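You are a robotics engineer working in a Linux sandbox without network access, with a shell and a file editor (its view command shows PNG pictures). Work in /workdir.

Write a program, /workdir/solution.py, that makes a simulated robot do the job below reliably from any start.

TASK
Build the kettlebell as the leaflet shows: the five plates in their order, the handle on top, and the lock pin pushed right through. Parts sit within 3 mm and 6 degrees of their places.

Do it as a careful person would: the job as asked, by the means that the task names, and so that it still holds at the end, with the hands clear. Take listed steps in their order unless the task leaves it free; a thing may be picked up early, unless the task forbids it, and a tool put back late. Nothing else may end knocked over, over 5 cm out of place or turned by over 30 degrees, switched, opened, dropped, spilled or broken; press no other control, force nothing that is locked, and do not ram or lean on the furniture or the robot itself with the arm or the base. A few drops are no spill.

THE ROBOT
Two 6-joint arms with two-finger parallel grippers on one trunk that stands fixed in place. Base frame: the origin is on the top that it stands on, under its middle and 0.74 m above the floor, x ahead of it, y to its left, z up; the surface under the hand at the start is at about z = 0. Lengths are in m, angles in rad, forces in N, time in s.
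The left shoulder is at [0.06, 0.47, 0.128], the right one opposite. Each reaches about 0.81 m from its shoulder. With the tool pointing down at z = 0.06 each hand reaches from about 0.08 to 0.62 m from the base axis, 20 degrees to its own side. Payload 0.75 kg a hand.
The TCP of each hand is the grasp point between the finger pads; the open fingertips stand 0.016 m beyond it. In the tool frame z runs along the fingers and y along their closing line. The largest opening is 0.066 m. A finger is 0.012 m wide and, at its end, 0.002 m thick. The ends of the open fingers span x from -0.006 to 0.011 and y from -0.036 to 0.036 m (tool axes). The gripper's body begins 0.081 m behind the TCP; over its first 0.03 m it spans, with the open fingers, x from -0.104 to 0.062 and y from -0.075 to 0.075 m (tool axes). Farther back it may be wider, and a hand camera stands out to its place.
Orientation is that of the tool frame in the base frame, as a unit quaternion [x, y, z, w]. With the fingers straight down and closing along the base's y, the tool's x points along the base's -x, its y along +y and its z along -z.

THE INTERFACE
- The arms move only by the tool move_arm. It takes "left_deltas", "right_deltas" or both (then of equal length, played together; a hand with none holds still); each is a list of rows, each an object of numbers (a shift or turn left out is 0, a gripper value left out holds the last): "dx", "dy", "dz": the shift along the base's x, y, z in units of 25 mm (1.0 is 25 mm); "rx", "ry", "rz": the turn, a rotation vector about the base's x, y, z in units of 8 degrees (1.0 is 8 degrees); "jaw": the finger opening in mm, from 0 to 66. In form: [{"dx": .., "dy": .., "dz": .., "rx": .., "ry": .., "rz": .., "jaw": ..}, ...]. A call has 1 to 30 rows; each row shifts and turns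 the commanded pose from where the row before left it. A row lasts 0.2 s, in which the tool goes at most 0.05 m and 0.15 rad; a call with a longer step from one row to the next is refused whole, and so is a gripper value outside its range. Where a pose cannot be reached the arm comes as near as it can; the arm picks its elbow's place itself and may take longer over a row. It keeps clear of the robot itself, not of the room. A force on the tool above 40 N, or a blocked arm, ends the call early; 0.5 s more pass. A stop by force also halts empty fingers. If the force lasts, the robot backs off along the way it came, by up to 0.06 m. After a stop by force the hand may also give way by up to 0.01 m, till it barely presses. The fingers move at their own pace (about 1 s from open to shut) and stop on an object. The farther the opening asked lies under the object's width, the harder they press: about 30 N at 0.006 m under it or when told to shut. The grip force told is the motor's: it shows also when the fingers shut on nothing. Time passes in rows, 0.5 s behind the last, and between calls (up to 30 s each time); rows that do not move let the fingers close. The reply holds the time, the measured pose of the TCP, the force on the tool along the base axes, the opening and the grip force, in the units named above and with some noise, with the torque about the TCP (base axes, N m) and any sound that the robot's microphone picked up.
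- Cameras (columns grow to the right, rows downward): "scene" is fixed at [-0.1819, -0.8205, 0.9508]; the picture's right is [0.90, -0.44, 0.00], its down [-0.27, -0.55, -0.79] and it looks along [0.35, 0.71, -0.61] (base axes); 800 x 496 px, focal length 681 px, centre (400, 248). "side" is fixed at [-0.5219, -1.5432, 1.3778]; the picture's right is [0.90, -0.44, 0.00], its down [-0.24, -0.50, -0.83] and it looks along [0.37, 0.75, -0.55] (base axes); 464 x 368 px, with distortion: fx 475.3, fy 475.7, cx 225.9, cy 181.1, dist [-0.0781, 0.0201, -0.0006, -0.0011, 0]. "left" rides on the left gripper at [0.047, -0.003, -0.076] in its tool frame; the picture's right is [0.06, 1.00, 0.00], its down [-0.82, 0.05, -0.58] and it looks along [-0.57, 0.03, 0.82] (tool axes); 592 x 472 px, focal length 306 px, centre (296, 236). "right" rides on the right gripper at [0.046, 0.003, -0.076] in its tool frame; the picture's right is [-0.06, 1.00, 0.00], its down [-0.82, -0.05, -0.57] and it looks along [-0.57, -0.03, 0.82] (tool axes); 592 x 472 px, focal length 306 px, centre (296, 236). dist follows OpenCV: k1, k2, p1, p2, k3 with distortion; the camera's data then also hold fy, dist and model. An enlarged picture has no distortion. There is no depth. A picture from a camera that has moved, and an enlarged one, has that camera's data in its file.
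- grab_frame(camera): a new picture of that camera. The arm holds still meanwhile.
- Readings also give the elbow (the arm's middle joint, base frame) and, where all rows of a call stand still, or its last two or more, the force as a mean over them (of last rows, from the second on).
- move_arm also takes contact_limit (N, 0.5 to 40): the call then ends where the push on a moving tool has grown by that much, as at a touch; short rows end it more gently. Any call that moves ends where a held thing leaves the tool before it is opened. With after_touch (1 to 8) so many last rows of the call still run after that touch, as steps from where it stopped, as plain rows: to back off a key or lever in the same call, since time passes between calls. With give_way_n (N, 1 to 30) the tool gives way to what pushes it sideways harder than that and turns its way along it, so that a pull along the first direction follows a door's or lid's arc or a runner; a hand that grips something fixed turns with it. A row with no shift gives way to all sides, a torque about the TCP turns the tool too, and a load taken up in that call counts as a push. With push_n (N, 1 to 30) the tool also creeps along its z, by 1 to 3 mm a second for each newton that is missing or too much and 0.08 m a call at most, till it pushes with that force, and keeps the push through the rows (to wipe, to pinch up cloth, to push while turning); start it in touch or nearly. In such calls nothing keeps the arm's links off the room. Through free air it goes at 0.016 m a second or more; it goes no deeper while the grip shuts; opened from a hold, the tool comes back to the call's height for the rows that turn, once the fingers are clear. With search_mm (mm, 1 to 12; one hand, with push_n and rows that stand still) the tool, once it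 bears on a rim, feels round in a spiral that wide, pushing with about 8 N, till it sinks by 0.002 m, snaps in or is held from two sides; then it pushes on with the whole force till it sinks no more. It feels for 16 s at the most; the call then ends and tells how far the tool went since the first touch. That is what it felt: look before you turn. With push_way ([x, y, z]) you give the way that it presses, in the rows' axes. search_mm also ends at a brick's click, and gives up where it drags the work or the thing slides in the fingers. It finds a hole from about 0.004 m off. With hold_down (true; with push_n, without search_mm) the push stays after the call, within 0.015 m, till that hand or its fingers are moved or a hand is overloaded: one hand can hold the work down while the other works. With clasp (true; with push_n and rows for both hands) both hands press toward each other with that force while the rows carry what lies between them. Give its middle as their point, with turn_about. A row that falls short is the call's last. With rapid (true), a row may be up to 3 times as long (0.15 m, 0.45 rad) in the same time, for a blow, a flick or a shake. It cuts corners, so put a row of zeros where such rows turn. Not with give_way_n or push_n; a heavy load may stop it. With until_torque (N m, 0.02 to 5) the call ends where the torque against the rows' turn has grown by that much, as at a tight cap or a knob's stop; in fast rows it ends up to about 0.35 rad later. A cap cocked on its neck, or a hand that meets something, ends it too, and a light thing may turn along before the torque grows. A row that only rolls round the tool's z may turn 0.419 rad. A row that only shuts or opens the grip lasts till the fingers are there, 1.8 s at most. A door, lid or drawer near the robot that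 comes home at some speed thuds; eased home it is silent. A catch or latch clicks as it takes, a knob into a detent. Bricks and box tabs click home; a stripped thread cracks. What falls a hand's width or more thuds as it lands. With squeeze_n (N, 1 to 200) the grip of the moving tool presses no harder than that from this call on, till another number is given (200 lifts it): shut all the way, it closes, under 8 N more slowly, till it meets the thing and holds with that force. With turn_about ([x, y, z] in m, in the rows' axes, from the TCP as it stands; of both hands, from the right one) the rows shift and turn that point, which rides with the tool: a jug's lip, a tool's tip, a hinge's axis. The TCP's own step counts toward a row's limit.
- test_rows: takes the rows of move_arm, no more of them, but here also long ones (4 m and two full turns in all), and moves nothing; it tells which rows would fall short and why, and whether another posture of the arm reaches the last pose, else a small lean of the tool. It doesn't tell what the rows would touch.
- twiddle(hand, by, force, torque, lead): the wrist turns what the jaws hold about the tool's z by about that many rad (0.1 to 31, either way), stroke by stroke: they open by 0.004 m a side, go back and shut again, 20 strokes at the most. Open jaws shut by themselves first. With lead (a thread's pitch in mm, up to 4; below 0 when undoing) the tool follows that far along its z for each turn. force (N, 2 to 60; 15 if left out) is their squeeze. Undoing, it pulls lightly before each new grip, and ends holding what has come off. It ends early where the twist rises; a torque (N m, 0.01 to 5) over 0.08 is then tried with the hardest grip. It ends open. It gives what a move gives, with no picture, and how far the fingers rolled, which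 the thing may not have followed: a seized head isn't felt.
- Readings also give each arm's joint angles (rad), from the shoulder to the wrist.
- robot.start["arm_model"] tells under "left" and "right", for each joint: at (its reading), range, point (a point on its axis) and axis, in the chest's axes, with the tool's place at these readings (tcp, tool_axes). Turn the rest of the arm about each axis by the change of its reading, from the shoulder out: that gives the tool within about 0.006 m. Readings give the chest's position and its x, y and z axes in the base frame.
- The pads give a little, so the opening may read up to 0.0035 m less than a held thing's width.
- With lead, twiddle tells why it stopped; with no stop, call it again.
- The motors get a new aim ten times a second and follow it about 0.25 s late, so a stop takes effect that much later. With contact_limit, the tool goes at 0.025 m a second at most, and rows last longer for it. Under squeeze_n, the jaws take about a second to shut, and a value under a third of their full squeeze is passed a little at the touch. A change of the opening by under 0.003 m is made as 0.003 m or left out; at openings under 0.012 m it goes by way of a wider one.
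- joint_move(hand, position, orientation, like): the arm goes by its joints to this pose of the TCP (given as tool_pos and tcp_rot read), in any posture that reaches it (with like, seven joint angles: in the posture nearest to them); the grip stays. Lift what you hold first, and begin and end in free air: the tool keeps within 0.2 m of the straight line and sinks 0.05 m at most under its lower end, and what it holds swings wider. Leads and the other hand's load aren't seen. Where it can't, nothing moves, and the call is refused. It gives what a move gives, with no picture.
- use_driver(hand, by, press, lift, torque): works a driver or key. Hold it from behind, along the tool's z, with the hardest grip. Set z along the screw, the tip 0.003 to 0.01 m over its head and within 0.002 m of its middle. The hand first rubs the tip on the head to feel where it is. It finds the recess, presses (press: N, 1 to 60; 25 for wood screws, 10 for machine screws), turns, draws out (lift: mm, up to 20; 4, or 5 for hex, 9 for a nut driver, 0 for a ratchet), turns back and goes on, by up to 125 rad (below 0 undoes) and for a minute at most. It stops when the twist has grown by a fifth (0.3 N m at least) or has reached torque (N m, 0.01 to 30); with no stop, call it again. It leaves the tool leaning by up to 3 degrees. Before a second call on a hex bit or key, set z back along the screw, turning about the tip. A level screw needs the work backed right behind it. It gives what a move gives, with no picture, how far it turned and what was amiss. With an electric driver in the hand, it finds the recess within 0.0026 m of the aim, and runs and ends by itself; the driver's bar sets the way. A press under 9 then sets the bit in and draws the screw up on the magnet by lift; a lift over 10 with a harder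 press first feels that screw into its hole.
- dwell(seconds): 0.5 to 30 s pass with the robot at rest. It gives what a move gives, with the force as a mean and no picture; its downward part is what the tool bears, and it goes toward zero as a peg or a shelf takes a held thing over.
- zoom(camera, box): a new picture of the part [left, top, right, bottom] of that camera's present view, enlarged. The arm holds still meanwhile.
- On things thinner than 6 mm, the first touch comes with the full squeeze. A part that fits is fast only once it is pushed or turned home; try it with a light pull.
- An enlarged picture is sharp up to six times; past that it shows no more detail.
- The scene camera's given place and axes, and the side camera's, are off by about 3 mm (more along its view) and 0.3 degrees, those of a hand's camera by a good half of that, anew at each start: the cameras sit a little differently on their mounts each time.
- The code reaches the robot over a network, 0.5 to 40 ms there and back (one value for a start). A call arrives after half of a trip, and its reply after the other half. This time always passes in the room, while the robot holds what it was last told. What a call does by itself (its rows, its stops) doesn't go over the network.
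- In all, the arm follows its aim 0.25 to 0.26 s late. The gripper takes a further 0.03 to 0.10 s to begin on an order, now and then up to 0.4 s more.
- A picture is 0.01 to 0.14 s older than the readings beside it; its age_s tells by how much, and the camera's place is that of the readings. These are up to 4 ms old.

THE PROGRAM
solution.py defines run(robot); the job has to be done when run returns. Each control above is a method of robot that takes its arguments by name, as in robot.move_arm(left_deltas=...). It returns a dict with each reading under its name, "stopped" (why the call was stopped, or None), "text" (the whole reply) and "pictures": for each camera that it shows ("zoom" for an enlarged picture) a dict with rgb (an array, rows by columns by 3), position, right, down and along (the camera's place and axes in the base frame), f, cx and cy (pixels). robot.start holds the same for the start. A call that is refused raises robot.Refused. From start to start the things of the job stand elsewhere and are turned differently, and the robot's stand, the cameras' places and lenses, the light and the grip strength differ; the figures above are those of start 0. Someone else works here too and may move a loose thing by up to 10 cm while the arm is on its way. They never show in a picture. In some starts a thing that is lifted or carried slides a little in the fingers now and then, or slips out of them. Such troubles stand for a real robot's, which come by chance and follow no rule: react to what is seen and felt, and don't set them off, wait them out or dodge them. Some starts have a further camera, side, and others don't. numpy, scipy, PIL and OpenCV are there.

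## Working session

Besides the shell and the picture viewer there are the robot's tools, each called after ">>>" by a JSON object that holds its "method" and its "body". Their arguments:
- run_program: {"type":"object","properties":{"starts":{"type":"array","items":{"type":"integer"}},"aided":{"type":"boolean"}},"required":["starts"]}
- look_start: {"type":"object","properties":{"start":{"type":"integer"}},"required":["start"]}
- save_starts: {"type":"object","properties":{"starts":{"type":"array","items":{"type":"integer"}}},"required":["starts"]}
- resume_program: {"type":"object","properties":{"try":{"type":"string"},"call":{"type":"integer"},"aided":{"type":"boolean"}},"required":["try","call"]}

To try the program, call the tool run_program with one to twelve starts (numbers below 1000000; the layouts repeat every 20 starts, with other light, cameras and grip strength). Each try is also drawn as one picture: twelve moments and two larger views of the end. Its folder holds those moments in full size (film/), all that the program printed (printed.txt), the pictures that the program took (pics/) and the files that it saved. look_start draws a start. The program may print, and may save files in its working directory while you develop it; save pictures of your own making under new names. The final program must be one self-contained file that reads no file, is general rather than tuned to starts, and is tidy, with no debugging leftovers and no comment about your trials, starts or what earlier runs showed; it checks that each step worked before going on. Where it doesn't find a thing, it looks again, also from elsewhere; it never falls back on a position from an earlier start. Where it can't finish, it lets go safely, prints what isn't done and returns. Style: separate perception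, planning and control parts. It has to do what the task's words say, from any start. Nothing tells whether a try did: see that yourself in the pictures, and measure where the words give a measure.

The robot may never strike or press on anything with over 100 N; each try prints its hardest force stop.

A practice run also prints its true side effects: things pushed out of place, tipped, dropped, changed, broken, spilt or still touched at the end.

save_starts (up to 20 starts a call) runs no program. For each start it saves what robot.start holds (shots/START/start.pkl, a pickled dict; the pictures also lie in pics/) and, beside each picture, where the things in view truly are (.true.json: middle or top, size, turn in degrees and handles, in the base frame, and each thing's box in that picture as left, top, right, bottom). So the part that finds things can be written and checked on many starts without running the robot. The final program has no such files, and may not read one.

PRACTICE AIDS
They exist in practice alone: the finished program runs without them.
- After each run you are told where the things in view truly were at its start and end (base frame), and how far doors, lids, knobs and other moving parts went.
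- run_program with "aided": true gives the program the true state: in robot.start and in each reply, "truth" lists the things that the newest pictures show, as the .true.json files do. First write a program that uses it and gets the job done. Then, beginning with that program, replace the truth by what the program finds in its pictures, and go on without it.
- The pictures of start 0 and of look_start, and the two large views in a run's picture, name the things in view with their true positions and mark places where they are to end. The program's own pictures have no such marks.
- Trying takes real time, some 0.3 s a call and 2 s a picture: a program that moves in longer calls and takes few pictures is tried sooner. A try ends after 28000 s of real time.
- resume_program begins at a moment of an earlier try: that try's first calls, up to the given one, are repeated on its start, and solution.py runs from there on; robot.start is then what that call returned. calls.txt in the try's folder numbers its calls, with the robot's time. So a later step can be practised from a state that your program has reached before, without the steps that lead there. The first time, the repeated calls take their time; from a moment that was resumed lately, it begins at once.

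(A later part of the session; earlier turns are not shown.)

```bash
cd /workdir && ls src dev && wc -l src/*.py && cat src/a_base.py src/b_shapes.py
```

```text
dev:
build.py
camfit.py
ed.py
fit0.py
good_021.py
kin.py
lagtest.py
lib.py
mont.py
probe_head.py
shapefit.py
t.py
t2.py
t3.py
t4.py
t5.py
t6.py
tinv.py
tplan.py
x1.py
x10.py
x2.py
x3.py
x4.py
x5.py
x6.py
x7.py
x8.py
x9.py

src:
a_base.py
b_shapes.py
c_track.py
d_find.py
e_kin.py
f_plan.py
g_arm.py
h_bench.py
i_job.py
   89 src/a_base.py
  194 src/b_shapes.py
  186 src/c_track.py
  327 src/d_find.py
  152 src/e_kin.py
  425 src/f_plan.py
  137 src/g_arm.py
  212 src/h_bench.py
  199 src/i_job.py
 1921 total
"""Builds the kettlebell: five plates and the handle go over the post, the pin locks them."""
import functools
import itertools
from dataclasses import dataclass, field, replace

import cv2
import numpy as np
from scipy.ndimage import gaussian_filter1d
from scipy.spatial import ConvexHull
from scipy.spatial.distance import cdist
from scipy.spatial.transform import Rotation

MM = 0.001
DEG = np.pi / 180
X, Y, Z = np.eye(3)
import sys  # dev
np.set_printoptions(precision=1, suppress=True, linewidth=250)  # dev
LOG = []  # dev
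def log(*a): print(*a, file=LOG[0] if LOG else sys.stdout)  # dev
def six(T): return np.r_[T[:3, 3] * 1000, np.degrees(rotvec(T))]  # dev
def st6(s): return np.r_[s[:3] * 1000, np.degrees(s[3:])]  # dev


# ----------------------------------------------------------------------------------------------
# Geometry: poses are 4 x 4 matrices
# ----------------------------------------------------------------------------------------------

def pose(position=(0, 0, 0), rotation=None):
    result = np.eye(4)
    result[:3, 3] = position
    if rotation is not None:
        result[:3, :3] = rotation
    return result


def turn(rotvec):
    return cv2.Rodrigues(np.asarray(rotvec, float))[0]


def rotvec(matrix):
    return Rotation.from_matrix(matrix[:3, :3]).as_rotvec()


def spin(axis, angle):
    return pose(rotation=turn(np.asarray(axis) * angle))


def inv(frame):
    return pose(-frame[:3, :3].T @ frame[:3, 3], frame[:3, :3].T)


def apply(frame, points):
    return np.asarray(points) @ frame[:3, :3].T + frame[:3, 3]


def shifted(frame, shift):
    return pose(frame[:3, 3] + shift, frame[:3, :3])


def nudged(frame, step):
    """The frame shifted by step[:3] and turned about its own origin by step[3:]."""
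    return pose(frame[:3, 3] + step[:3], turn(step[3:]) @ frame[:3, :3])


def step_between(start, end):
    return np.r_[end[:3, 3] - start[:3, 3], rotvec(end[:3, :3] @ start[:3, :3].T)]


def gap_between(start, end):
    """Distance and angle between two poses."""
    step = step_between(start, end)
    return np.linalg.norm(step[:3]), np.linalg.norm(step[3:])


def unit(vector):
    return vector / np.maximum(np.linalg.norm(vector, axis=-1, keepdims=True), 1e-12)


def heading(frame):
    return np.arctan2(frame[1, 0], frame[0, 0])


def standing(x, y, yaw, z=0.0):
    return pose((x, y, z), turn(Z * yaw))


def tilt_of(frame):
    return np.arccos(np.clip(frame[2, 2], -1, 1))


# ----------------------------------------------------------------------------------------------
# Shapes of the parts
# ----------------------------------------------------------------------------------------------

class Solid:
    """A convex piece of a part. Its tone names the picture channel in which its outline shows."""

    def __init__(self, vertices, tone=None):
        hull = ConvexHull(vertices)
        self.vertices = hull.points[hull.vertices]
        self.planes = np.unique(np.round(hull.equations, 5), axis=0)
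        self.middle = self.vertices.mean(axis=0)
        self.radius = np.linalg.norm(self.vertices - self.middle, axis=1).max()
        self.tone = tone

    def entry(self, origin, rays, margin):
        """For rays origin + s * ray: the s at which each enters the solid, else infinity."""
        slope = rays @ self.planes[:, :3].T
        room = margin - self.planes[:, 3] - self.planes[:, :3] @ origin
        s = room / np.where(np.abs(slope) < 1e-12, 1e-12, slope)
        enter = np.where(slope < 0, s, -np.inf).max(axis=1)
        leave = np.where(slope >= 0, s, np.inf).min(axis=1)
        return np.where((enter < leave) & (leave > 0), enter, np.inf)

    def distance(self, points):
        return (points @ self.planes[:, :3].T + self.planes[:, 3]).max(axis=1)


@dataclass
class Rim:
    """The edge of a hole, seen while the face that it lies in is turned to the camera."""
    points: np.ndarray
    facing: np.ndarray
    tone: str


@dataclass
class Shape:
    solids: list
    rims: list = field(default_factory=list)


def rounded_rectangle(length, width, radius, z, facets=5):
    arc = np.linspace(0, np.pi / 2, facets + 1)
    corner = np.c_[length / 2 - radius + radius * np.cos(arc), width / 2 - radius + radius * np.sin(arc)]
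    ring = np.vstack([corner, corner[::-1] * (-1, 1), -corner, corner[::-1] * (1, -1)])
    return np.c_[ring, np.full(len(ring), z)]


def rounded_block(length, width, radius, bottom, top, edge, tone):
    rings = []
    for angle in np.linspace(0, np.pi / 2, 3):
        inset, drop = edge * (1 - np.cos(angle)), edge * (1 - np.sin(angle))
        for z in (bottom + drop, top - drop):
            rings.append(rounded_rectangle(length - 2 * inset, width - 2 * inset, radius - inset, z))
    return Solid(np.vstack(rings) * MM, tone)


def circle(centre, axis, radius, facets=24):
    u = unit(np.cross(axis, Y if abs(axis[1]) < 0.9 else X))
    angles = np.linspace(0, 2 * np.pi, facets, endpoint=False)[:, None]
    return np.asarray(centre) + radius * (np.cos(angles) * u + np.sin(angles) * np.cross(axis, u))


def lathed(profile, tone):
    """A solid round the x axis from (x, radius) pairs."""
    return Solid(np.vstack([circle(X * x, X, radius) for x, radius in profile]) * MM, tone)


def tube(path, radius, tone):
    path = np.asarray(path, float)
    ways = unit(np.diff(path, axis=0))
    tangents = unit(np.vstack([ways[:1], ways[:-1] + ways[1:], ways[-1:]]))
    rings = [circle(point, tangent, radius) for point, tangent in zip(path, tangents)]
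    return [Solid(np.vstack(pair) * MM, tone) for pair in zip(rings, rings[1:])]


def box(low, high):
    return Solid(np.array(list(itertools.product(*zip(low, high)))) * MM)


ORDER = ("teal", "yellow", "red", "yellow", "teal", "handle", "pin")  # as the leaflet shows
PLATE_LENGTHS = {"teal": 112, "yellow": 128, "red": 138}
MASSES = {"teal": 0.49, "yellow": 0.57, "red": 0.62, "handle": 0.45, "pin": 0.05}  # kg
PLATE_THICKNESS = 13 * MM
BASE_TOP, POST_TOP = 22 * MM, 116 * MM
BAR_HEIGHT, CROSS_HOLE = 105 * MM, 14 * MM
KNOB_LENGTH, SHAFT_LENGTH = 29 * MM, 64 * MM


def plate_shape(colour):
    return Shape([rounded_block(PLATE_LENGTHS[colour], 56, 16.8, 0, 13, 2.7, colour)])


def base_shape():
    foot = rounded_block(104, 76, 21.8, 1.8, 22, 2.8, "dark")
    post = rounded_block(20.1, 20.1, 3.2, 19, 116, 3.15, "steel")
    return Shape([foot, post], [Rim(circle((0, 10 * s, 102), Y, 5) * MM, s * Y, "light") for s in (1, -1)])


def handle_shape():
    half = [(37.1, 24), (62.3, 57.2), (65.3, 62.7), (66.4, 68.9), (66.6, 81.7), (65.3, 91.8), (61, 99.1),
            (53.9, 103.5), (43.7, 104.9)]
    path = [(x, 0, z) for x, z in half] + [(-x, 0, z) for x, z in half[::-1]]
    block = rounded_block(98.3, 56, 14.1, 0, 28.1, 3.1, "dark")
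    return Shape([block] + tube(path, 12.5, "dark"))


def pin_shape():
    """The origin is where the shaft leaves the knob; x points to the tip."""
    knob = lathed([(-29, 8.2), (-28.2, 10.1), (-26.3, 11), (0, 11)], "orange")
    return Shape([knob, lathed([(0, 4), (59.9, 4), (64, 2)], "steel")])


def leaflet_shape():
    """The origin is the middle of the board's lower edge; it leans back along x."""
    board = [(x + d, y, z) for x, z in ((0, 0), (147, 265)) for y in (-210, 210) for d in (0, 2)]
    prop = [(x, y, z) for x, z in ((10, 0), (193, 0), (140, 230)) for y in (-205, 205)]
    return Shape([Solid(np.array(board) * MM, "light"), Solid(np.array(prop) * MM)])


def column(*discs):
    return Solid(np.vstack([circle(centre, Z, radius, 12) for centre, radius in discs]) * MM)


SHAPES = {**{colour: plate_shape(colour) for colour in PLATE_LENGTHS},
          "base": base_shape(), "handle": handle_shape(), "pin": pin_shape(), "leaflet": leaflet_shape(),
          "cradle": Shape([box((0, -22, 0), (43, 22, 15))]), "fence": Shape([box((0, -900, 0), (300, 900, 270))]),
          "trunk": Shape([column(((0, 0, 0), 47), ((0, 0, 100), 47)), column(((0, 0, 90), 30), ((-150, 0, 600), 35))]),
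          "pedestal": Shape([column(((0, 0, 0), 115), ((0, 0, 170), 70)), box((-215, -55, 0), (0, 55, 55))])}


@dataclass(eq=False)
class Thing:
    kind: str
    frame: np.ndarray
    doubt: float = 0.0  # how far off its place may be

    @property
    def body(self):
        return SHAPES[self.kind], self.frame

    @property
    def place(self):
        return self.frame[:3, 3]


def likenesses(kind, frame):
    """The frames in which a part looks and fits the same."""
    if kind == "pin":
        return [frame @ spin(X, roll) for roll in np.arange(-75, 76, 15) * DEG]
    return [frame, frame @ spin(Z, np.pi)]


def most_alike(kind, frame, other):
    return min(likenesses(kind, frame), key=lambda alike: gap_between(alike, other)[1])


def lowest(kind, frame):
    return min(apply(frame, solid.vertices)[:, 2].min() for solid in SHAPES[kind].solids)


def stance(kind, roll=0, pitch=0):
    """A part tipped by these angles (degrees) and resting on the table, with its origin above (0, 0)."""
    frame = spin(Y, pitch * DEG) @ spin(X, roll * DEG)
    return shifted(frame, -Z * lowest(kind, frame))


def usual_stance(kind):
    """How a thing is laid out: upright, and the pin with its tip raised by the cradle."""
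    return stance(kind, pitch=-13) if kind == "pin" else np.eye(4)


def odd_stances(kind):
    """How a part may lie after a fall, also propped on other things."""
    tips = {"pin": [(0, 7), (0, -30), (0, 30)],
            "handle": [(101, 0), (85, 0), (117, 0), (0, 117), (18, 0), (0, 14)]}
    plate = [(0, 0), (14, 0), (28, 0), (50, 0), (90, 0), (0, 9), (0, 20), (0, 38), (0, 60)]
    return [stance(kind, roll, pitch) for roll, pitch in tips.get(kind, plate)]


def finger_shape(opening):
    """Both fingers in the tool frame."""
    corners = np.array([(-6, 0, 16), (7, 0, 16), (-6, 3, 16), (7, 3, 16), (-18, 17, -18), (18, 17, -18),
                        (-31, 3, -52), (29, 3, -52), (-31, 28, -52), (29, 28, -52),
                        (-24, 4, -80), (22, 4, -80), (-24, 30, -80), (22, 30, -80)]) * MM
    return Shape([Solid((corners + Y * opening / 2) * (1, side, 1)) for side in (1, -1)])


OPEN = 66 * MM
PALM = Shape([box((-24, -77, -108), (24, 77, -80)), box((-42, -35, -240), (34, 35, -100)),
              box((-120, -27, -150), (-40, 27, -100)), box((20, -13, -98), (63, 13, -70))])
```

```bash
cd /workdir && cat src/c_track.py
```

```text
# ----------------------------------------------------------------------------------------------
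# Perception: pictures, and the fit of a part's outline to the edges in them
# ----------------------------------------------------------------------------------------------

# Mixes of red, green and blue that fall from the inside of an outline to its outside.
TONES = {
    "teal": (-1.0, 0.55, 0.45), "yellow": (0.55, 0.45, -1.0), "red": (1.0, -0.55, -0.45),
    "orange": (1.0, -0.2, -0.8), "dark": (-0.33, -0.34, -0.33), "light": (0.33, 0.34, 0.33),
}


class View:
    """A picture with its camera; `frame` takes camera coordinates to the base frame."""

    def __init__(self, picture):
        axes = np.array([picture["right"], picture["down"], picture["along"]]).T
        self.frame = pose(picture["position"], Rotation.from_matrix(axes).as_matrix())
        self.f = float(picture["f"])
        self.centre = np.array([picture["cx"], picture["cy"]], float)
        self.rgb = np.asarray(picture["rgb"], np.float32)
        self.size = np.array(self.rgb.shape[1::-1])
        self.blockers = []
        self.hsv = None

    @property
    def eye(self):
        return self.frame[:3, 3]

    def pixels(self, points):
        """Where points given in camera coordinates show."""
        return self.centre + self.f * points[..., :2] / np.maximum(points[..., 2:], 1e-3)

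    def project(self, points):
        return self.pixels(apply(inv(self.frame), points))

    def inside(self, pixels, border=0):
        return ((pixels > border) & (pixels < self.size - border)).all(axis=-1)

    def sample(self, pixels):
        grid = (pixels - 0.5).astype(np.float32)
        return cv2.remap(self.rgb, grid[..., 0], grid[..., 1], cv2.INTER_LINEAR, borderMode=cv2.BORDER_REPLICATE)


@dataclass
class Outline:
    """Points along a part's visible edges (part frame), with the outward way in the picture."""
    points: np.ndarray
    normals: np.ndarray
    tones: np.ndarray

    def only(self, keep):
        return Outline(self.points[keep], self.normals[keep], self.tones[keep])


def along_ring(ring, view, in_camera, spacing):
    """Evenly spaced points on a closed convex ring and their outward normals in the picture."""
    closed = np.vstack([ring, ring[:1]])
    way = np.r_[0, np.cumsum(np.linalg.norm(np.diff(closed, axis=0), axis=1))]
    count = max(16, int(way[-1] / spacing))
    at = (np.arange(count) + 0.5) * way[-1] / count
    points = np.c_[tuple(np.interp(at, way, closed[:, i]) for i in range(3))]
    corners = view.pixels(apply(in_camera, closed))
    sides = np.diff(corners, axis=0)
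    sense = np.sign(np.sum(corners[:-1, 0] * sides[:, 1] - corners[:-1, 1] * sides[:, 0]))
    normals = unit(np.c_[sides[:, 1], -sides[:, 0]]) * sense
    return points, normals[np.searchsorted(way, at) - 1]


def hidden(viewpoint, points, blockers, margin):
    """Which points (base frame) lie behind one of the (shape, pose) blockers."""
    result = np.zeros(len(points), bool)
    for shape, frame in blockers:
        eye = apply(inv(frame), viewpoint)
        rays = apply(inv(frame), points) - eye
        for solid in shape.solids:
            result |= solid.entry(eye, rays, margin) < 1
    return result


def outline_of(shape, frame, view, blockers=()):
    in_camera = inv(view.frame) @ frame
    eye = inv(in_camera)[:3, 3]
    spacing = np.clip(4 * np.linalg.norm(eye) / view.f, 0.5 * MM, 6 * MM)
    points, normals, tones, owners = [np.zeros((0, 3))], [np.zeros((0, 2))], [], []
    for index, solid in enumerate(shape.solids):
        corners = apply(in_camera, solid.vertices)
        if solid.tone is None or corners[:, 2].min() < 5 * MM:
            continue
        hull = cv2.convexHull(view.pixels(corners).astype(np.float32), returnPoints=False)[:, 0]
        ring, outward = along_ring(solid.vertices[hull], view, in_camera, spacing)
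        points.append(ring), normals.append(outward)
        tones += [solid.tone] * len(ring)
        owners += [index] * len(ring)
    for rim in shape.rims:
        if unit(eye - rim.points.mean(axis=0)) @ rim.facing > 0.25:
            ring, outward = along_ring(rim.points, view, in_camera, spacing / 2)
            points.append(ring), normals.append(-outward)
            tones += [rim.tone] * len(ring)
            owners += [-1] * len(ring)
    outline = Outline(np.vstack(points), np.vstack(normals), np.array(tones))
    keep = view.inside(view.pixels(apply(in_camera, outline.points)), 3)
    outline, owners = outline.only(keep), np.array(owners, int)[keep]
    keep = ~hidden(view.eye, apply(frame, outline.points), [*view.blockers, *blockers], 1.5 * MM)
    rays = outline.points - eye
    short_of_face = 1 - 2 * MM / np.linalg.norm(rays, axis=1)
    for index, solid in enumerate(shape.solids):
        entry = solid.entry(eye, rays, 0.3 * MM)
        merges = (outline.tones == solid.tone) & (owners >= 0) & np.isfinite(entry)
        keep &= (owners == index) | ~(merges | (entry < short_of_face))
    return outline.only(keep)


def find_edges(view, pixels, outline, reach):
    """Offset along each normal to the best edge within reach, and how strong that edge is."""
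    offsets = np.arange(-reach - 3, reach + 3.1, 0.5)
    colours = view.sample(pixels[:, None] + offsets[:, None] * outline.normals[:, None])
    slopes = -gaussian_filter1d(colours, 1.8, axis=1, order=1, mode="nearest") * 2
    mixes = np.array([TONES.get(tone, TONES["light"]) for tone in outline.tones]).reshape(-1, 3)
    fall = np.einsum("nkc,nc->nk", slopes, mixes)
    steel = outline.tones == "steel"
    fall[steel] = np.linalg.norm(slopes[steel], axis=2) / np.sqrt(3)
    peaks = (fall >= np.roll(fall, 1, axis=1)) & (fall > np.roll(fall, -1, axis=1)) & (np.abs(offsets) <= reach)
    score = np.where(peaks, np.sqrt(np.maximum(fall, 0)) * (1 - 0.5 * (offsets / reach) ** 2), 0)
    best = np.clip(score.argmax(axis=1), 1, len(offsets) - 2)
    rows = np.arange(len(best))
    before, peak, after = fall[rows, best - 1], fall[rows, best], fall[rows, best + 1]
    fraction = (before - after) / np.minimum(2 * (before - 2 * peak + after), -1e-6)
    return offsets[best] + 0.5 * np.clip(fraction, -1, 1), np.where(score[rows, best] > 0, peak, 0)


@dataclass
class Fit:
    frame: np.ndarray
    support: float  # share of the outline that lies on an edge
    count: int      # outline points that do
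    spread: np.ndarray = None  # covariance of a step of the pose


def edge_equations(shape, frame, view, blockers, reach, edges=None):
    """Finds the edges near a posed shape. Gives its outline, the edges' places and their weights."""
    outline = outline_of(shape, frame, view, blockers)
    if len(outline.points) == 0:
        return outline, np.zeros((0, 2)), np.zeros(0)
    pixels = view.project(apply(frame, outline.points))
    offsets, strength = find_edges(view, pixels, outline, reach)
    return outline, pixels + offsets[:, None] * outline.normals, np.clip((strength - 1.0) / 4.0, 0, 1)


def misses(frame, view, outline, edges):
    """How far the edges lie from the outline (pixels), and its change with a step of the pose."""
    world = apply(frame, outline.points)
    camera = apply(inv(view.frame), world)
    miss = np.sum((edges - view.pixels(camera)) * outline.normals, axis=1)
    slant = np.sum(outline.normals * camera[:, :2], axis=1) / camera[:, 2]
    gradient = (np.c_[outline.normals, -slant] * view.f / camera[:, 2:]) @ view.frame[:3, :3].T
    return miss, np.c_[gradient, np.cross(world - frame[:3, 3], gradient)]


def fit_pose(pieces, guess, views, slack, reaches=(12, 6, 3, 2), blockers=()):
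    """Fits a rigid group of (shape, pose in the group) pieces to the edges in the views.

    slack: how far the pose may be from the guess, as six standard deviations (m and rad, base axes).
    """
    frame, stiffness = guess, np.diag(1 / np.square(slack))
    support, count = 0.0, 0
    for reach in reaches:
        found = []
        for view, (index, (shape, place)) in itertools.product(views, enumerate(pieces)):
            others = [(s, frame @ p) for i, (s, p) in enumerate(pieces) if i != index]
            outline, edges, weights = edge_equations(shape, frame @ place, view, [*blockers, *others], reach)
            outline.points = apply(place, outline.points)
            found.append((view, outline, edges, weights))
        weights = np.concatenate([f[3] for f in found])
        if len(weights) < 12:
            return Fit(frame, 0.0, 0)
        for width in np.geomspace(reach, max(reach / 3, 0.8), 5):
            miss, slope = (np.concatenate(a) for a in zip(*(misses(frame, *f[:3]) for f in found)))
            weight = weights / (1 + (miss / width) ** 2) ** 2 / max(1.0, width) ** 2
            normal = slope.T @ (slope * weight[:, None]) + stiffness
            pull = slope.T @ (weight * miss) - stiffness @ step_between(guess, frame)
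            frame = nudged(frame, np.linalg.solve(normal, pull))
        good = (np.abs(miss) < 1.2) & (weights > 0.1)
        support, count = good.mean(), int(good.sum())
    return Fit(frame, support, count, np.linalg.inv(normal))
```

```bash
cd /workdir && cat src/d_find.py
```

```text
# ----------------------------------------------------------------------------------------------
# Perception: finding the parts
# ----------------------------------------------------------------------------------------------

WORK_AREA = ((-0.09, 0.72), (-0.58, 0.62))
ON_TABLE = np.array([20 * MM, 20 * MM, 5 * MM, 1 * DEG, 1 * DEG, 10 * DEG])
TUMBLED = np.array([20 * MM, 20 * MM, 12 * MM, 10 * DEG, 10 * DEG, 10 * DEG])
ALL_ROUND = np.arange(0, 360, 15) * DEG


def area_grid(spacing):
    xs, ys = (np.arange(low, high, spacing) for low, high in WORK_AREA)
    return np.array([(x, y, 0.0) for x in xs for y in ys])


def balanced_hsv(view):
    """Hue in degrees, saturation, and brightness as a multiple of the bare table's."""
    if view.hsv is None:
        pixels = view.project(area_grid(0.02))
        pixels = pixels[view.inside(pixels)].astype(int)
        colours = view.rgb[pixels[:, 1], pixels[:, 0]] if len(pixels) > 30 else view.rgb.reshape(-1, 3)[::97]
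        grey = colours[np.ptp(colours, axis=1) < 0.27 * colours.max(axis=1) + 1]
        level = grey.mean(axis=1)
        bright = level > 0.55 * np.percentile(level, 90)
        white = np.median(grey[bright], axis=0)
        view.hsv = cv2.cvtColor(cv2.GaussianBlur(view.rgb / white, (0, 0), 0.7).astype(np.float32), cv2.COLOR_RGB2HSV)
    return view.hsv


def colour_mask(view, kind):
    hue, saturation, value = np.moveaxis(balanced_hsv(view), 2, 0)
    if kind in ("base", "handle"):
        return (value < 0.62) & (saturation < 0.4)
    if kind == "leaflet":
        return (value > 1.12) & (saturation < 0.25)
    middle, width, least = {"teal": (178, 22, 0.33), "yellow": (45, 11, 0.55), "red": (0, 11, 0.45),
                            "pin": (21, 10, 0.55)}[kind]
    return (np.abs((hue - middle + 180) % 360 - 180) < width) & (saturation > least) & (value > 0.25)


def open_mask(view, blockers):
    """Pixels that none of the blockers covers."""
    covered = np.zeros(view.rgb.shape[:2], np.uint8)
    for shape, frame in [*view.blockers, *blockers]:
        for solid in shape.solids:
            corners = apply(inv(view.frame) @ frame, solid.vertices)
            if corners[:, 2].max() > 0.01:
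                cv2.fillConvexPoly(covered, cv2.convexHull(view.pixels(corners).astype(np.int32)), 1)
    return covered == 0


def probes(kind):
    """Points that lie within a part, and points beside it, in the part's frame."""
    if kind in PLATE_LENGTHS:
        length = PLATE_LENGTHS[kind]
        inner = [(x, y, 8) for x in np.linspace(-length / 2 + 9, length / 2 - 9, 6) for y in (-19, 19)]
        outer = rounded_rectangle(length + 26, 82, 28, 6, 2)
    elif kind == "base":
        inner = [(x, y, 12) for x in (-42, -20, 20, 42) for y in (-28, 0, 28)]
        outer = rounded_rectangle(140, 112, 40, 10, 2)
    elif kind == "handle":
        inner = [solid.middle / MM for solid in SHAPES[kind].solids[1:]] + [(-22, 0, 105), (22, 0, 105)]
        inner += [(x, y, 14) for x in (-38, 0, 38) for y in (-18, 18)]
        outer = [(x, y, z) for x, z in ((-98, 85), (98, 85), (-72, 10), (72, 10)) for y in (-15, 15)]
        outer += [(x, 0, z) for x in (-30, 0, 30) for z in (68, 136)] + [(0, -50, 5), (0, 50, 5)]
    elif kind == "pin":
        inner = [(x, y, 0) for x in (-23, -14, -5) for y in (-5, 5)]
        outer = [(x, y, 0) for x in (-24, -4) for y in (-22, 22)] + [(-42, 0, 0), (14, 0, 0)]
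    else:
        def on_board(pairs):
            return [(0.485 * up, across, 0.875 * up) for across, up in pairs]
        across, ups = np.linspace(-190, 190, 9), np.linspace(20, 280, 6)
        inner = on_board([(a, u) for a in across for u in (12, 292)] + [(a, u) for a in (-200, 200) for u in ups])
        outer = on_board([(a, 320) for a in across] + [(a, u) for a in (-228, 228) for u in ups])
        outer += [(-18, a, 0) for a in across]
    return np.array(inner) * MM, np.array(outer) * MM


def probe_scores(view, mask, clear, inner, outer):
    """How well the probes of each candidate (first axis) agree with the colour mask."""
    shares = []
    for points in (inner, outer):
        pixels = view.project(points)
        columns, rows = np.moveaxis(np.clip(pixels, 0, view.size - 1).astype(int), -1, 0)
        seen = view.inside(pixels) & clear[rows, columns]
        shares.append(((mask[rows, columns] & seen).sum(axis=-1), seen.sum(axis=-1), points.shape[-2]))
    (hits, seen, total), (stray, seen_beside, total_beside) = shares
    return (hits / np.maximum(seen, 0.6 * total) * np.minimum(1, 2.5 * seen_beside / total_beside)
            - stray / np.maximum(seen_beside, 1))


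def candidates(kind, rest, view, blockers):
    """Rough poses of a kind of part that rests in a certain way, the likeliest first."""
    mask, clear = colour_mask(view, kind), open_mask(view, blockers)
    inner, outer = probes(kind)
    places = area_grid({"pin": 5 * MM, "leaflet": 12 * MM}.get(kind, 8 * MM))
    if kind == "leaflet":
        places, yaws = places[places[:, 0] > 0.25], np.arange(-24, 25, 4) * DEG
    else:
        near = cv2.dilate((mask & clear).astype(np.uint8), np.ones((3, 3), np.uint8)) > 0
        spots = Z * apply(rest, SHAPES[kind].solids[0].middle) + np.array([0 * X, X, -X, Y, -Y]) * 16 * MM
        pixels = view.project(places[:, None] + spots)
        columns, rows = np.moveaxis(np.clip(pixels, 0, view.size - 1).astype(int), -1, 0)
        places, yaws = places[(near[rows, columns] & view.inside(pixels)).any(axis=1)], ALL_ROUND
    if len(places) == 0:
        return []
    rests = [spin(Z, yaw) @ rest for yaw in yaws]
    scores = np.array([probe_scores(view, mask, clear, places[:, None] + apply(turned, inner),
                                    places[:, None] + apply(turned, outer)) for turned in rests])
    found = []
    while len(found) < 4 and scores.max() > 0.45:
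        yaw, place = np.unravel_index(scores.argmax(), scores.shape)
        found.append(shifted(rests[yaw], places[place]))
        scores[:, np.linalg.norm(places - places[place], axis=1) < 0.04] = 0
    return found


def colour_share(kind, frame, view, blockers):
    """Share of the visible probes within the part that have its colour."""
    points = apply(frame, probes(kind)[0])
    pixels = view.project(points)
    pixels = pixels[view.inside(pixels) & ~hidden(view.eye, points, [*view.blockers, *blockers], 0)].astype(int)
    return colour_mask(view, kind)[pixels[:, 1], pixels[:, 0]].mean() if len(pixels) >= 3 else 0.0


def reaches_for(view, place, off_by):
    """Shrinking distances (pixels) within which to seek the edges of a thing that may be so far off."""
    reach = np.clip(off_by * view.f / np.linalg.norm(place - view.eye), 5, 40)
    return np.round(np.geomspace(reach, 2, 2 + int(np.log2(reach))))


def refine(kind, guess, view, blockers=(), slack=ON_TABLE, off_by=10 * MM):
    """The part's pose near the guess, or None where the picture doesn't bear it out."""
    fit = fit_pose([(SHAPES[kind], np.eye(4))], guess, [view], slack, reaches_for(view, guess[:3, 3], off_by), blockers)
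    enough = fit.support > (0.5 if kind == "leaflet" else 0.65) and fit.count >= 20
    return fit if enough and colour_share(kind, fit.frame, view, blockers) > 0.7 else None


def pin_guesses(frame, view, blockers):
    """The knob alone doesn't tell where the pin points: the turns about it that meet the most edges."""
    def edge_share(guess):
        weights = edge_equations(SHAPES["pin"], guess, view, blockers, 5)[2]
        return weights.sum() / max(len(weights), 1)
    knob = pose(apply(frame, -X * KNOB_LENGTH / 2))
    return sorted((knob @ spin(Z, yaw) @ inv(knob) @ frame for yaw in ALL_ROUND), key=edge_share)[-6:]


def best_fit(kind, guesses, view, blockers, **options):
    fits = [refine(kind, guess, view, blockers, **options) for guess in guesses]
    return max(filter(None, fits), key=lambda fit: fit.support, default=None)


def detect(kind, view, blockers, known=(), odd_rests=()):
    """All parts of a kind that one view shows, the best seen first. known: poses to try as well."""
    guesses = candidates(kind, usual_stance(kind), view, blockers)
    guesses += [guess for rest in odd_rests for guess in candidates(kind, rest, view, [])]
    groups = [pin_guesses(guess, view, blockers) if kind == "pin" else [guess] for guess in guesses]
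    fits = [best_fit(kind, group, view, blockers, slack=TUMBLED if odd_rests else ON_TABLE)
            for group in groups + [[guess] for guess in known]]
    return sorted(filter(None, fits), key=lambda fit: -fit.support ** 2 * np.sqrt(fit.count))


def sight_base(view, expected, blockers):
    """The base as a hand's camera shows it while that camera's pose is still some degrees off."""
    slack = np.array([30 * MM, 30 * MM, 15 * MM, 5 * DEG, 5 * DEG, 10 * DEG])
    best = refine("base", expected, view, blockers, slack, 5 * MM)
    if best is None or best.support < 0.93:
        near = [most_alike("base", guess, expected) for guess in candidates("base", np.eye(4), view, blockers)
                if gap_between(guess, expected)[0] < 0.09]
        leaning = [nudged(guess, np.r_[0, 0, 0, lean * 4 * DEG]) for guess in near for lean in (0 * X, X, -X, Y, -Y)]
        again = best_fit("base", leaning, view, blockers, slack=slack, off_by=12 * MM)
        best = max(filter(None, (best, again)), key=lambda fit: fit.support, default=None)
    return best if best and best.support > 0.85 and best.count > 60 else None


def pieces_of(things, base):
    return [(SHAPES[thing.kind], inv(base) @ thing.frame) for thing in things]


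def sight_kettlebell(views, kettlebell, blockers):
    """The pose of the base with the parts that are on it, wherever it stands now; or None."""
    base, top = kettlebell[0].frame, kettlebell[-1]
    tops = [most_alike(top.kind, guess, top.frame)
            for view in views for guess in candidates(top.kind, pose(Z * top.place), view, [])]
    fits = [fit_pose(pieces_of(kettlebell, base), guess @ inv(top.frame) @ base, views, ON_TABLE,
                     reaches_for(views[0], guess[:3, 3], 10 * MM), blockers) for guess in [top.frame, *tops]]
    log('    kettlebell', [(st6(step_between(base, f.frame)), round(f.support, 2), f.count) for f in fits])  # dev
    best = max(fits, key=lambda fit: fit.support ** 2 * np.sqrt(fit.count))
    return standing(*best.frame[:2, 3], heading(best.frame)) if best.support > 0.7 and best.count > 40 else None


def plain_to_see(thing, view, blockers):
    """Whether a view would show most of a thing, and large enough to tell."""
    points = apply(thing.frame, probes(thing.kind)[0])
    seen = view.inside(view.project(points), 8) & ~hidden(view.eye, points, [*view.blockers, *blockers], 4 * MM)
    size = np.ptp(view.project(points), axis=0).max()
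    return seen.mean() > 0.8 and size > (12 if thing.kind == "pin" else 35)


def doubt_at(view, place):
    """How far off a view may locate a thing on the table."""
    ray = place - view.eye
    return 0.015 * (ray @ ray) / abs(ray[2])


def grounded(kind, frame):
    """The pose shifted onto the table, where the part is seen in it or just above it."""
    height = lowest(kind, frame)
    return shifted(frame, -Z * height) if height < 7 * MM else frame


class Inventory:
    """What is known to be on the table."""

    def __init__(self, shoulders):
        self.base, self.loose, self.built = None, [], []
        self.tumbled = None  # the kind of a part that may have fallen
        self.hideouts = []   # poses on the kettlebell in which that part may have stayed
        self.fixtures = [Thing("trunk", np.eye(4))] + [Thing("pedestal", pose(at * (1, 1, 0))) for at in shoulders]

    @property
    def kettlebell(self):
        return [self.base, *self.built] if self.base else []

    def bodies(self, but=None):
        return [thing.body for thing in self.fixtures + self.loose + self.kettlebell if thing is not but]

    def move_kettlebell(self, base):
        move = base @ inv(self.base.frame)
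        for thing in self.kettlebell:
            thing.frame = move @ thing.frame

    def of_kind(self, kind):
        return [thing for thing in self.loose if thing.kind == kind]

    def lacks(self, kind):
        wanted = ORDER[len(self.built):].count(kind) if kind in ORDER else 1
        return len(self.of_kind(kind)) < wanted

    def outdated(self, thing, view):
        """Whether a view tells better where a thing is, or shows that it has gone."""
        others = self.bodies(thing)
        if thing.kind == "leaflet" or not plain_to_see(thing, view, others):
            return False
        return (doubt_at(view, thing.place) < max(thing.doubt, 8 * MM)
                or colour_share(thing.kind, thing.frame, view, others) < 0.3)

    def update(self, view, target=None):
        """Corrects the things that the view shows, forgets those that have gone and adds new ones."""
        for kind in sorted(("leaflet", "handle", "pin", *PLATE_LENGTHS), key=lambda kind: kind != self.tumbled):
            outdated = [thing for thing in self.of_kind(kind) if thing is target or self.outdated(thing, view)]
            self.loose = [thing for thing in self.loose if thing not in outdated]
            known, odd_rests = [thing.frame for thing in outdated], []
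            if kind == self.tumbled:
                known += self.hideouts
                odd_rests = odd_stances(kind) + [pose(Z * (BASE_TOP + len(self.built) * PLATE_THICKNESS))]
            for fit in detect(kind, view, self.bodies(), known, odd_rests) if self.lacks(kind) else ():
                self.admit(Thing(kind, grounded(kind, fit.frame), doubt_at(view, fit.frame[:3, 3])))

    def admit(self, thing):
        known = self.of_kind(thing.kind)
        if self.lacks(thing.kind) and all(np.linalg.norm(thing.place - other.place) > 0.04 for other in known):
            self.loose.append(thing)
            if thing.kind == "pin" and self.tumbled != "pin":
                cradle = Thing("cradle", standing(*thing.place[:2], heading(thing.frame)))
                self.fixtures = [other for other in self.fixtures if other.kind != "cradle"] + [cradle]


# ----------------------------------------------------------------------------------------------
# Perception: where a part is against the kettlebell
# ----------------------------------------------------------------------------------------------

ARM_SLACK = np.r_[[1.0 * MM] * 3, [0.3 * DEG] * 3]
GRIP_SLACK = np.r_[[5 * MM] * 3, [5 * DEG] * 3]


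def carried_over(spread, lever):
    """The covariance of a rigid step, as it shows at a point that far from its origin."""
    shift = np.eye(6)
    shift[:3, 3:] = np.cross(np.eye(3), lever).T
    return shift @ spread @ shift.T


def slipped_poses(frame, tool):
    """Poses into which a held part may have slid between the fingers."""
    held = inv(tool) @ frame
    return [tool @ pose(shift) @ spin(Y, swing * DEG) @ held
            for shift in (0 * X, 6 * MM * Z, 10 * MM * X, -10 * MM * X) for swing in (0, 12, -12, 28, -28, 48, -48)]


def sight_anchor(view, kettlebell, blockers):
    """Where a view shows the base and, once it is on, the handle."""
    base = kettlebell[0].frame
    plates = [piece for piece in kettlebell if piece.kind in PLATE_LENGTHS]
    return fit_pose(pieces_of([piece for piece in kettlebell if piece not in plates], base), base, [view],
                    2 * ARM_SLACK, reaches_for(view, base[:3, 3], 3 * MM), [*(p.body for p in plates), *blockers])


def sight_part(thing, view, anchor, kettlebell, others, tool):
    """A part's pose as a view shows it, with the camera's pose taken from the anchor where that shows well."""
    base = kettlebell[0].frame
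    move, spread = np.eye(4), np.diag(ARM_SLACK ** 2)
    if anchor and anchor.support > 0.8 and anchor.count > 80:
        ray = unit(thing.place - view.eye)
        move, spread = anchor.frame @ inv(base), carried_over(anchor.spread, thing.place - base[:3, 3])
        spread[:3, :3] += np.outer(ray, ray) * (0.8 * MM) ** 2
    blockers = [(shape, move @ piece) for shape, piece in (p.body for p in kettlebell)] + others
    fit = refine(thing.kind, move @ thing.frame, view, blockers, GRIP_SLACK, 4 * MM)
    if (fit is None or fit.support < 0.85) and tool is not None:
        guesses = slipped_poses(move @ thing.frame, tool) + ([fit.frame] if fit else [])
        fit = best_fit(thing.kind, guesses, view, blockers, slack=GRIP_SLACK, off_by=6 * MM)
    if fit:
        fit.frame = inv(move) @ fit.frame
        fit.spread = fit.spread + spread + np.diag(np.r_[[0.15 * MM] * 3, [0.1 * DEG] * 3] ** 2)
        log('      sight', thing.kind, anchor and 'anchor %.2f %d %s' % (anchor.support, anchor.count, st6(step_between(base, anchor.frame))), 'part %.2f %d' % (fit.support, fit.count), st6(step_between(thing.frame, fit.frame)), 'sd', st6(np.sqrt(np.diag(fit.spread))))  # dev
    return fit


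def blend(fits):
    """The pose that several fits of it agree on best, or None if all of them failed."""
    fits = [fit for fit in fits if fit]
    if not fits:
        return None
    first, weights = fits[0].frame, [np.linalg.inv(fit.spread) for fit in fits]
    pull = sum(weight @ step_between(first, fit.frame) for weight, fit in zip(weights, fits))
    return nudged(first, np.linalg.solve(sum(weights), pull))
```

```bash
cd /workdir && cat src/e_kin.py src/g_arm.py
```

```text
# ----------------------------------------------------------------------------------------------
# Planning: the arm's kinematics and what is wrong with its readings
# ----------------------------------------------------------------------------------------------

class Chain:
    """One arm's joints. `errors` holds its root's displacement, joint offsets and camera mount."""

    ERROR_SPREAD = np.r_[[3 * MM] * 3, [0.3 * DEG] * 3, np.array([1.5, 1, 1, 2.5, 2.5, 2.5]) * DEG,
                         [1.5 * MM] * 2, 3 * MM, [0.2 * DEG] * 3]

    def __init__(self, model, chest):
        self.used = [i for i, (low, high) in enumerate(model["range"]) if high > low]
        self.limits = np.array(model["range"])[self.used]
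        self.zero = np.array(model["at"])[self.used]
        self.axes = unit(np.array(model["axis"])[self.used]) @ chest[:3, :3].T
        self.points = apply(chest, np.array(model["point"])[self.used])
        self.tool = chest @ pose(model["tcp"], Rotation.from_matrix(np.array(model["tool_axes"]).T).as_matrix())
        self.shoulder = self.points[1]
        self.mount = np.eye(4)  # the camera in the tool frame
        self.errors = np.zeros(18)

    def linkage(self, q):
        """Tool pose, joint axes and joint points by the readings' own model."""
        rotation, shift, axes, points = np.eye(3), np.zeros(3), [], []
        for axis, point, angle in zip(self.axes, self.points, q - self.zero):
            axes.append(rotation @ axis)
            points.append(rotation @ point + shift)
            rotation = rotation @ turn(axis * angle)
            shift = points[-1] - rotation @ point
        return pose(shift, rotation) @ self.tool, np.array(axes), np.array(points)

    def root(self):
        return nudged(pose(self.shoulder), self.errors[:6]) @ pose(-self.shoulder)

    def true_tool(self, q):
        return self.root() @ self.linkage(q + self.errors[6:12])[0]

    def true_camera(self, q):
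        return self.true_tool(q) @ self.mount @ nudged(np.eye(4), self.errors[12:])

    def jacobian(self, q):
        tool, axes, points = self.linkage(q)
        return tool, swings(axes, points, tool[:3, 3])

    def solve(self, tool, seed):
        """Joint readings at which the readings' model puts the tool there, or None."""
        q = np.array(seed, float)
        for _ in range(30):
            now, jacobian = self.jacobian(q)
            step = step_between(now, tool)
            if np.abs(step).max() < 1e-6:
                return q
            change = np.linalg.solve(jacobian.T @ jacobian + 1e-6 * np.eye(6), jacobian.T @ step)
            q += change * min(1.0, 0.5 / np.abs(change).max())
            q[2] = max(q[2], self.limits[2, 0])
        return None

    def reach(self, tool, seed=None):
        """Joint readings that truly put the tool there, elbow up and wrist bent down, or None."""
        tool = inv(self.root()) @ tool
        wrist = apply(tool, apply(inv(self.tool), self.points[4])) - self.shoulder
        if np.linalg.norm(wrist) > sum(np.linalg.norm(self.points[i] - self.points[2]) for i in (1, 4)):
            return None
        q = self.solve(tool, self.first_guess(tool, wrist) if seed is None else seed + self.errors[6:12])
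        if q is None:
            return None
        q -= self.errors[6:12]
        q[5] = (q[5] + np.pi) % (2 * np.pi) - np.pi
        return q if self.ease(q) > 0 else None

    def first_guess(self, tool, wrist):
        home = self.points[4] - self.shoulder
        swing = np.arctan2(wrist[1], wrist[0]) - np.arctan2(home[1], home[0])
        q = np.array([self.zero[0] + swing * np.sign(self.axes[0, 2]), 0.2, 1.4, 0.0, 1.5, 0.0])
        now, axes, _ = self.linkage(q)
        q[5] = np.arctan2(np.cross(now[:3, 0], tool[:3, 0]) @ axes[5], now[:3, 0] @ tool[:3, 0])
        return q

    def ease(self, q):
        """Distance (rad) from the joints' limits, the stretched elbow and the straight wrist."""
        return min((q - self.limits[:, 0]).min() - 0.05, (self.limits[:, 1] - q).min() - 0.05,
                   q[2] - 0.55, q[4] - 0.25, 2.0 - abs(q[3]))

    def moment(self, q, mass):
        """What the arm and a load of that mass weigh on the shoulder, in kg m."""
        tool, _, points = self.linkage(q)
        radii = np.linalg.norm((np.array([points[2], points[4], tool[:3, 3]]) - self.shoulder)[:, :2], axis=1)
        return radii @ (0.8, 0.76, 0.4 + mass)

    def error_slopes(self, q, camera, place):
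        """How a thing at that place, as this camera locates it, steps with each of the errors."""
        _, axes, points = self.linkage(q + self.errors[6:12])
        root, lens = self.root(), camera[:3, :3].T
        return np.hstack([slides(np.eye(3)), swings(np.eye(3), self.shoulder, place),
                          swings(axes @ root[:3, :3].T, apply(root, points), place),
                          slides(lens), swings(lens, camera[:3, 3], place)])


def slides(axes):
    return np.c_[axes, np.zeros_like(axes)].T


def swings(axes, points, place):
    return np.c_[np.cross(axes, place - points), axes].T


class Sighting:
    """A hand's picture of the kettlebell's base, kept to fit the arm's errors to."""

    def __init__(self, chain, view, q):
        self.chain, self.view, self.q = chain, view, q
        self.seen = self.whiten = None

    def calibrated_view(self):
        self.view.frame = self.chain.true_camera(self.q)
        self.view.blockers[0] = (self.view.blockers[0][0], self.chain.true_tool(self.q))
        return self.view

    def measure(self, base):
        """Finds the base in the camera's frame, and what takes a step of it to standard deviations."""
        fit = sight_base(self.calibrated_view(), base, [])
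        self.seen = fit and inv(self.view.frame) @ fit.frame
        if fit:
            spread = fit.spread / 4 + np.diag(np.r_[[0.25 * MM] * 3, [0.08 * DEG] * 3] ** 2)
            self.whiten = np.linalg.inv(np.linalg.cholesky(spread))


def calibrate(chains, sightings, base):
    """Fits the chains' errors and the base's place on the table to the sightings. Gives that place."""
    sightings = [sighting for sighting in sightings if sighting.seen is not None]
    prior = np.diag(np.r_[np.tile(Chain.ERROR_SPREAD ** -2, len(chains)), 1, 1, 1])
    on_table, weights = np.eye(6)[:, [0, 1, 5]], np.ones(len(sightings))
    for _ in range(8 if sightings else 0):
        slopes, misses = np.zeros((len(sightings), 6, len(prior))), []
        for slope, sighting in zip(slopes, sightings):
            chain = sighting.chain
            camera, first = chain.true_camera(sighting.q), 18 * chains.index(chain)
            misses.append(sighting.whiten @ step_between(camera @ sighting.seen, base))
            slope[:, first:first + 18] = sighting.whiten @ chain.error_slopes(sighting.q, camera, base[:3, 3])
            slope[:, -3:] = -sighting.whiten @ on_table
        slope = (slopes * weights[:, None, None]).reshape(-1, len(prior))
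        present = np.r_[np.concatenate([chain.errors for chain in chains]), 0, 0, 0]
        change = np.linalg.solve(slope.T @ slope + prior,
                                 slope.T @ (np.array(misses) * weights[:, None]).ravel() - prior @ present)
        for index, chain in enumerate(chains):
            chain.errors = chain.errors + change[18 * index:18 * index + 18]
        base = nudged(base, on_table @ change[-3:])
        misfits = np.linalg.norm(np.array(misses) - slopes @ change, axis=1)
        weights = 1 / np.sqrt(1 + (misfits / max(4.0, 2 * np.median(misfits))) ** 4)
    if len(sightings) > 12: log("    misfits", misfits)  # dev
    return base


# ----------------------------------------------------------------------------------------------
# Control: one arm
# ----------------------------------------------------------------------------------------------

class Setback(Exception):
    """A step didn't work; a fresh look and another try may mend it."""


def row_for(step):
    values = np.r_[step[:3] / (25 * MM), step[3:] / (8 * DEG)]
    return dict(zip(("dx", "dy", "dz", "rx", "ry", "rz"), map(float, values)))


class Arm:
    """Moves one arm along joint readings, making up for the sag and the friction of its joints."""

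    SAG = np.array([0, -14, -5, 0, -2, 0]) * 1e-3  # rad by which the command has to lead against gravity

    def __init__(self, robot, hand, on_reply):
        self.robot, self.hand, self.on_reply, start = robot, hand, on_reply, robot.start
        chest = pose(start["chest position"], Rotation.from_matrix(np.array(start["chest axes"]).T).as_matrix())
        self.chain = Chain(start["arm_model"][hand], chest)
        self.take(start)
        self.lens = View(start["pictures"][hand])
        self.chain.mount = inv(self.chain.linkage(self.q)[0]) @ self.lens.frame
        self.command, self.sag, self.drag = self.q + self.SAG, self.SAG, np.zeros(6)
        self.load = None

    def take(self, reply):
        """Takes in the readings. The tool's pose is read more finely than the joints are."""
        def reading(name):
            return np.array(reply[f"{self.hand}_{name}"])
        joints = reading("joint angles")[self.chain.used]
        finer = self.chain.solve(pose(reading("tool_pos"), Rotation.from_quat(reading("tcp_rot")).as_matrix()), joints)
        self.q = finer if finer is not None and np.abs(finer - joints).max() < 0.03 else joints
        self.force, self.opening = reading("contact_force"), float(reading("grip_width"))

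    @property
    def tool(self):
        return self.chain.true_tool(self.q)

    @property
    def held(self):
        """The load, in the base frame."""
        return Thing(self.load.kind, self.tool @ self.load.frame)

    @property
    def friction(self):
        """The angles by which moving joints trail their commands."""
        moment = self.chain.moment(self.q, MASSES[self.load.kind] if self.load else 0.0)
        return np.array([2.5, 10 + 14 * moment, 7.5, 3, 4.5, 2]) * 1e-3

    @property
    def bodies(self):
        return arm_bodies(self.chain, self.q, self.opening)

    def send(self, rows, **options):
        reply = self.robot.move_arm(**{f"{self.hand}_deltas": rows}, **options)
        self.on_reply(reply)
        if reply["stopped"]: log('    STOP', self.hand, reply["t"], reply["stopped"], self.force, self.opening)  # dev
        if 'ound' in reply["text"] or 'hear' in reply["text"]: log('    TEXT', [l for l in reply["text"].split('\n') if 'ound' in l or 'hear' in l])  # dev
        return reply["stopped"]

    def commands_for(self, path):
        """The joint commands that lead through a path, each within one row's step of the last."""
        commands, drag, friction = [self.command], self.drag, self.friction
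        for before, after in zip([self.q, *path], path):
            drag = np.clip(drag + 10 * (after - before), -friction, friction)
            goal = after + self.sag + drag
            distance, angle = gap_between(*(self.chain.linkage(q)[0] for q in (commands[-1], goal)))
            commands += list(np.linspace(commands[-1], goal, 2 + int(max(distance / 0.04, angle / 0.12)))[1:])
        return commands

    def follow(self, path, touching=False, **options):
        """Goes through the joint readings, one a row. Gives why it was stopped, or None."""
        commands, before, stopped = self.commands_for(path), self.q, None
        tools = [self.chain.linkage(q)[0] for q in commands]
        rows = [row_for(step_between(start, end)) for start, end in zip(tools, tools[1:])]
        for first in range(0, len(rows), 30):
            stopped = stopped or self.send(rows[first:first + 30], **options)
        self.command = commands[-1]
        if stopped:
            log('      at', self.q * 57.3, 'to', path[-1] * 57.3, 'n', len(rows), [np.round((c - self.q) * 57.3, 1) for c in commands[:9:2]])  # dev
            self.command = self.q if "measured" in stopped else self.nearest_command(commands)
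        moved = self.q - before if len(path) < 2 or stopped else path[-1] - path[-2]
        self.drag = np.where(np.abs(moved) > 2e-3, np.sign(moved) * self.friction,
                             np.clip(self.command - self.q - self.sag, -self.friction, self.friction))
        if not stopped and not touching:
            self.sag = np.clip(self.command - self.q - self.drag, self.SAG - 0.04, self.SAG + 0.04)
            self.command = self.q + self.sag + self.drag
        if self.load is not None and self.opening < WIDTHS[self.load.kind] - 8 * MM:
            kind, self.load = self.load.kind, None
            raise Setback(f"the {kind} part slipped out of the {self.hand} hand")
        return stopped

    def nearest_command(self, commands):
        """A stop leaves the command on the rows' line, as far along as the tool got."""
        line = through(self.chain, commands, 0.5 * MM)
        here = self.chain.linkage(self.q)[0][:3, 3]
        return min(line, key=lambda q: np.linalg.norm(self.chain.linkage(q)[0][:3, 3] - here))

    def travel(self, corners):
        """Goes through free air, starting and ending gently."""
        dense = through(self.chain, [self.q, *corners], 2 * MM)
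        count = 3 + len(dense) // 11
        shares = np.sin(np.linspace(0, np.pi / 2, count + 1)[1:]) ** 2
        return self.follow(dense[np.round(shares * (len(dense) - 1)).astype(int)])

    def glide(self, tool, spacing=10 * MM, **options):
        """Takes the tool straight to a pose. Gives why it didn't get there, or None."""
        path = straight(self.chain, self.tool, tool, self.q, spacing)
        return "out of reach" if path is None else self.follow(path[1:], **options)

    def grip(self):
        self.send([{"jaw": 0.0}])

    def open_to(self, opening):
        if abs(self.opening - opening) > 3 * MM:
            self.send([{"jaw": float(opening / MM)}])

    def box_round(self, points):
        """The part of this hand's picture that shows these points."""
        pixels, size = self.lens.pixels(apply(inv(self.chain.true_camera(self.q)), points)), self.lens.size
        half = size / 2 * np.clip(((np.ptp(pixels, axis=0) + 24) / size).max(), 1 / 6, 1)
        middle = np.clip((pixels.min(axis=0) + pixels.max(axis=0)) / 2, half, size - half)
        return [int(value) for value in np.r_[middle - half, middle + half]]

    def look(self, points=None):
        """A picture of this hand's camera, enlarged on some points if given, placed where the camera truly is."""
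        if points is None:
            view = View(self.robot.grab_frame(camera=self.hand)["pictures"][self.hand])
        else:
            view = View(self.robot.zoom(camera=self.hand, box=self.box_round(points))["pictures"]["zoom"])
        view.frame, view.blockers = self.chain.true_camera(self.q), [(finger_shape(self.opening), self.tool)]
        return view
```

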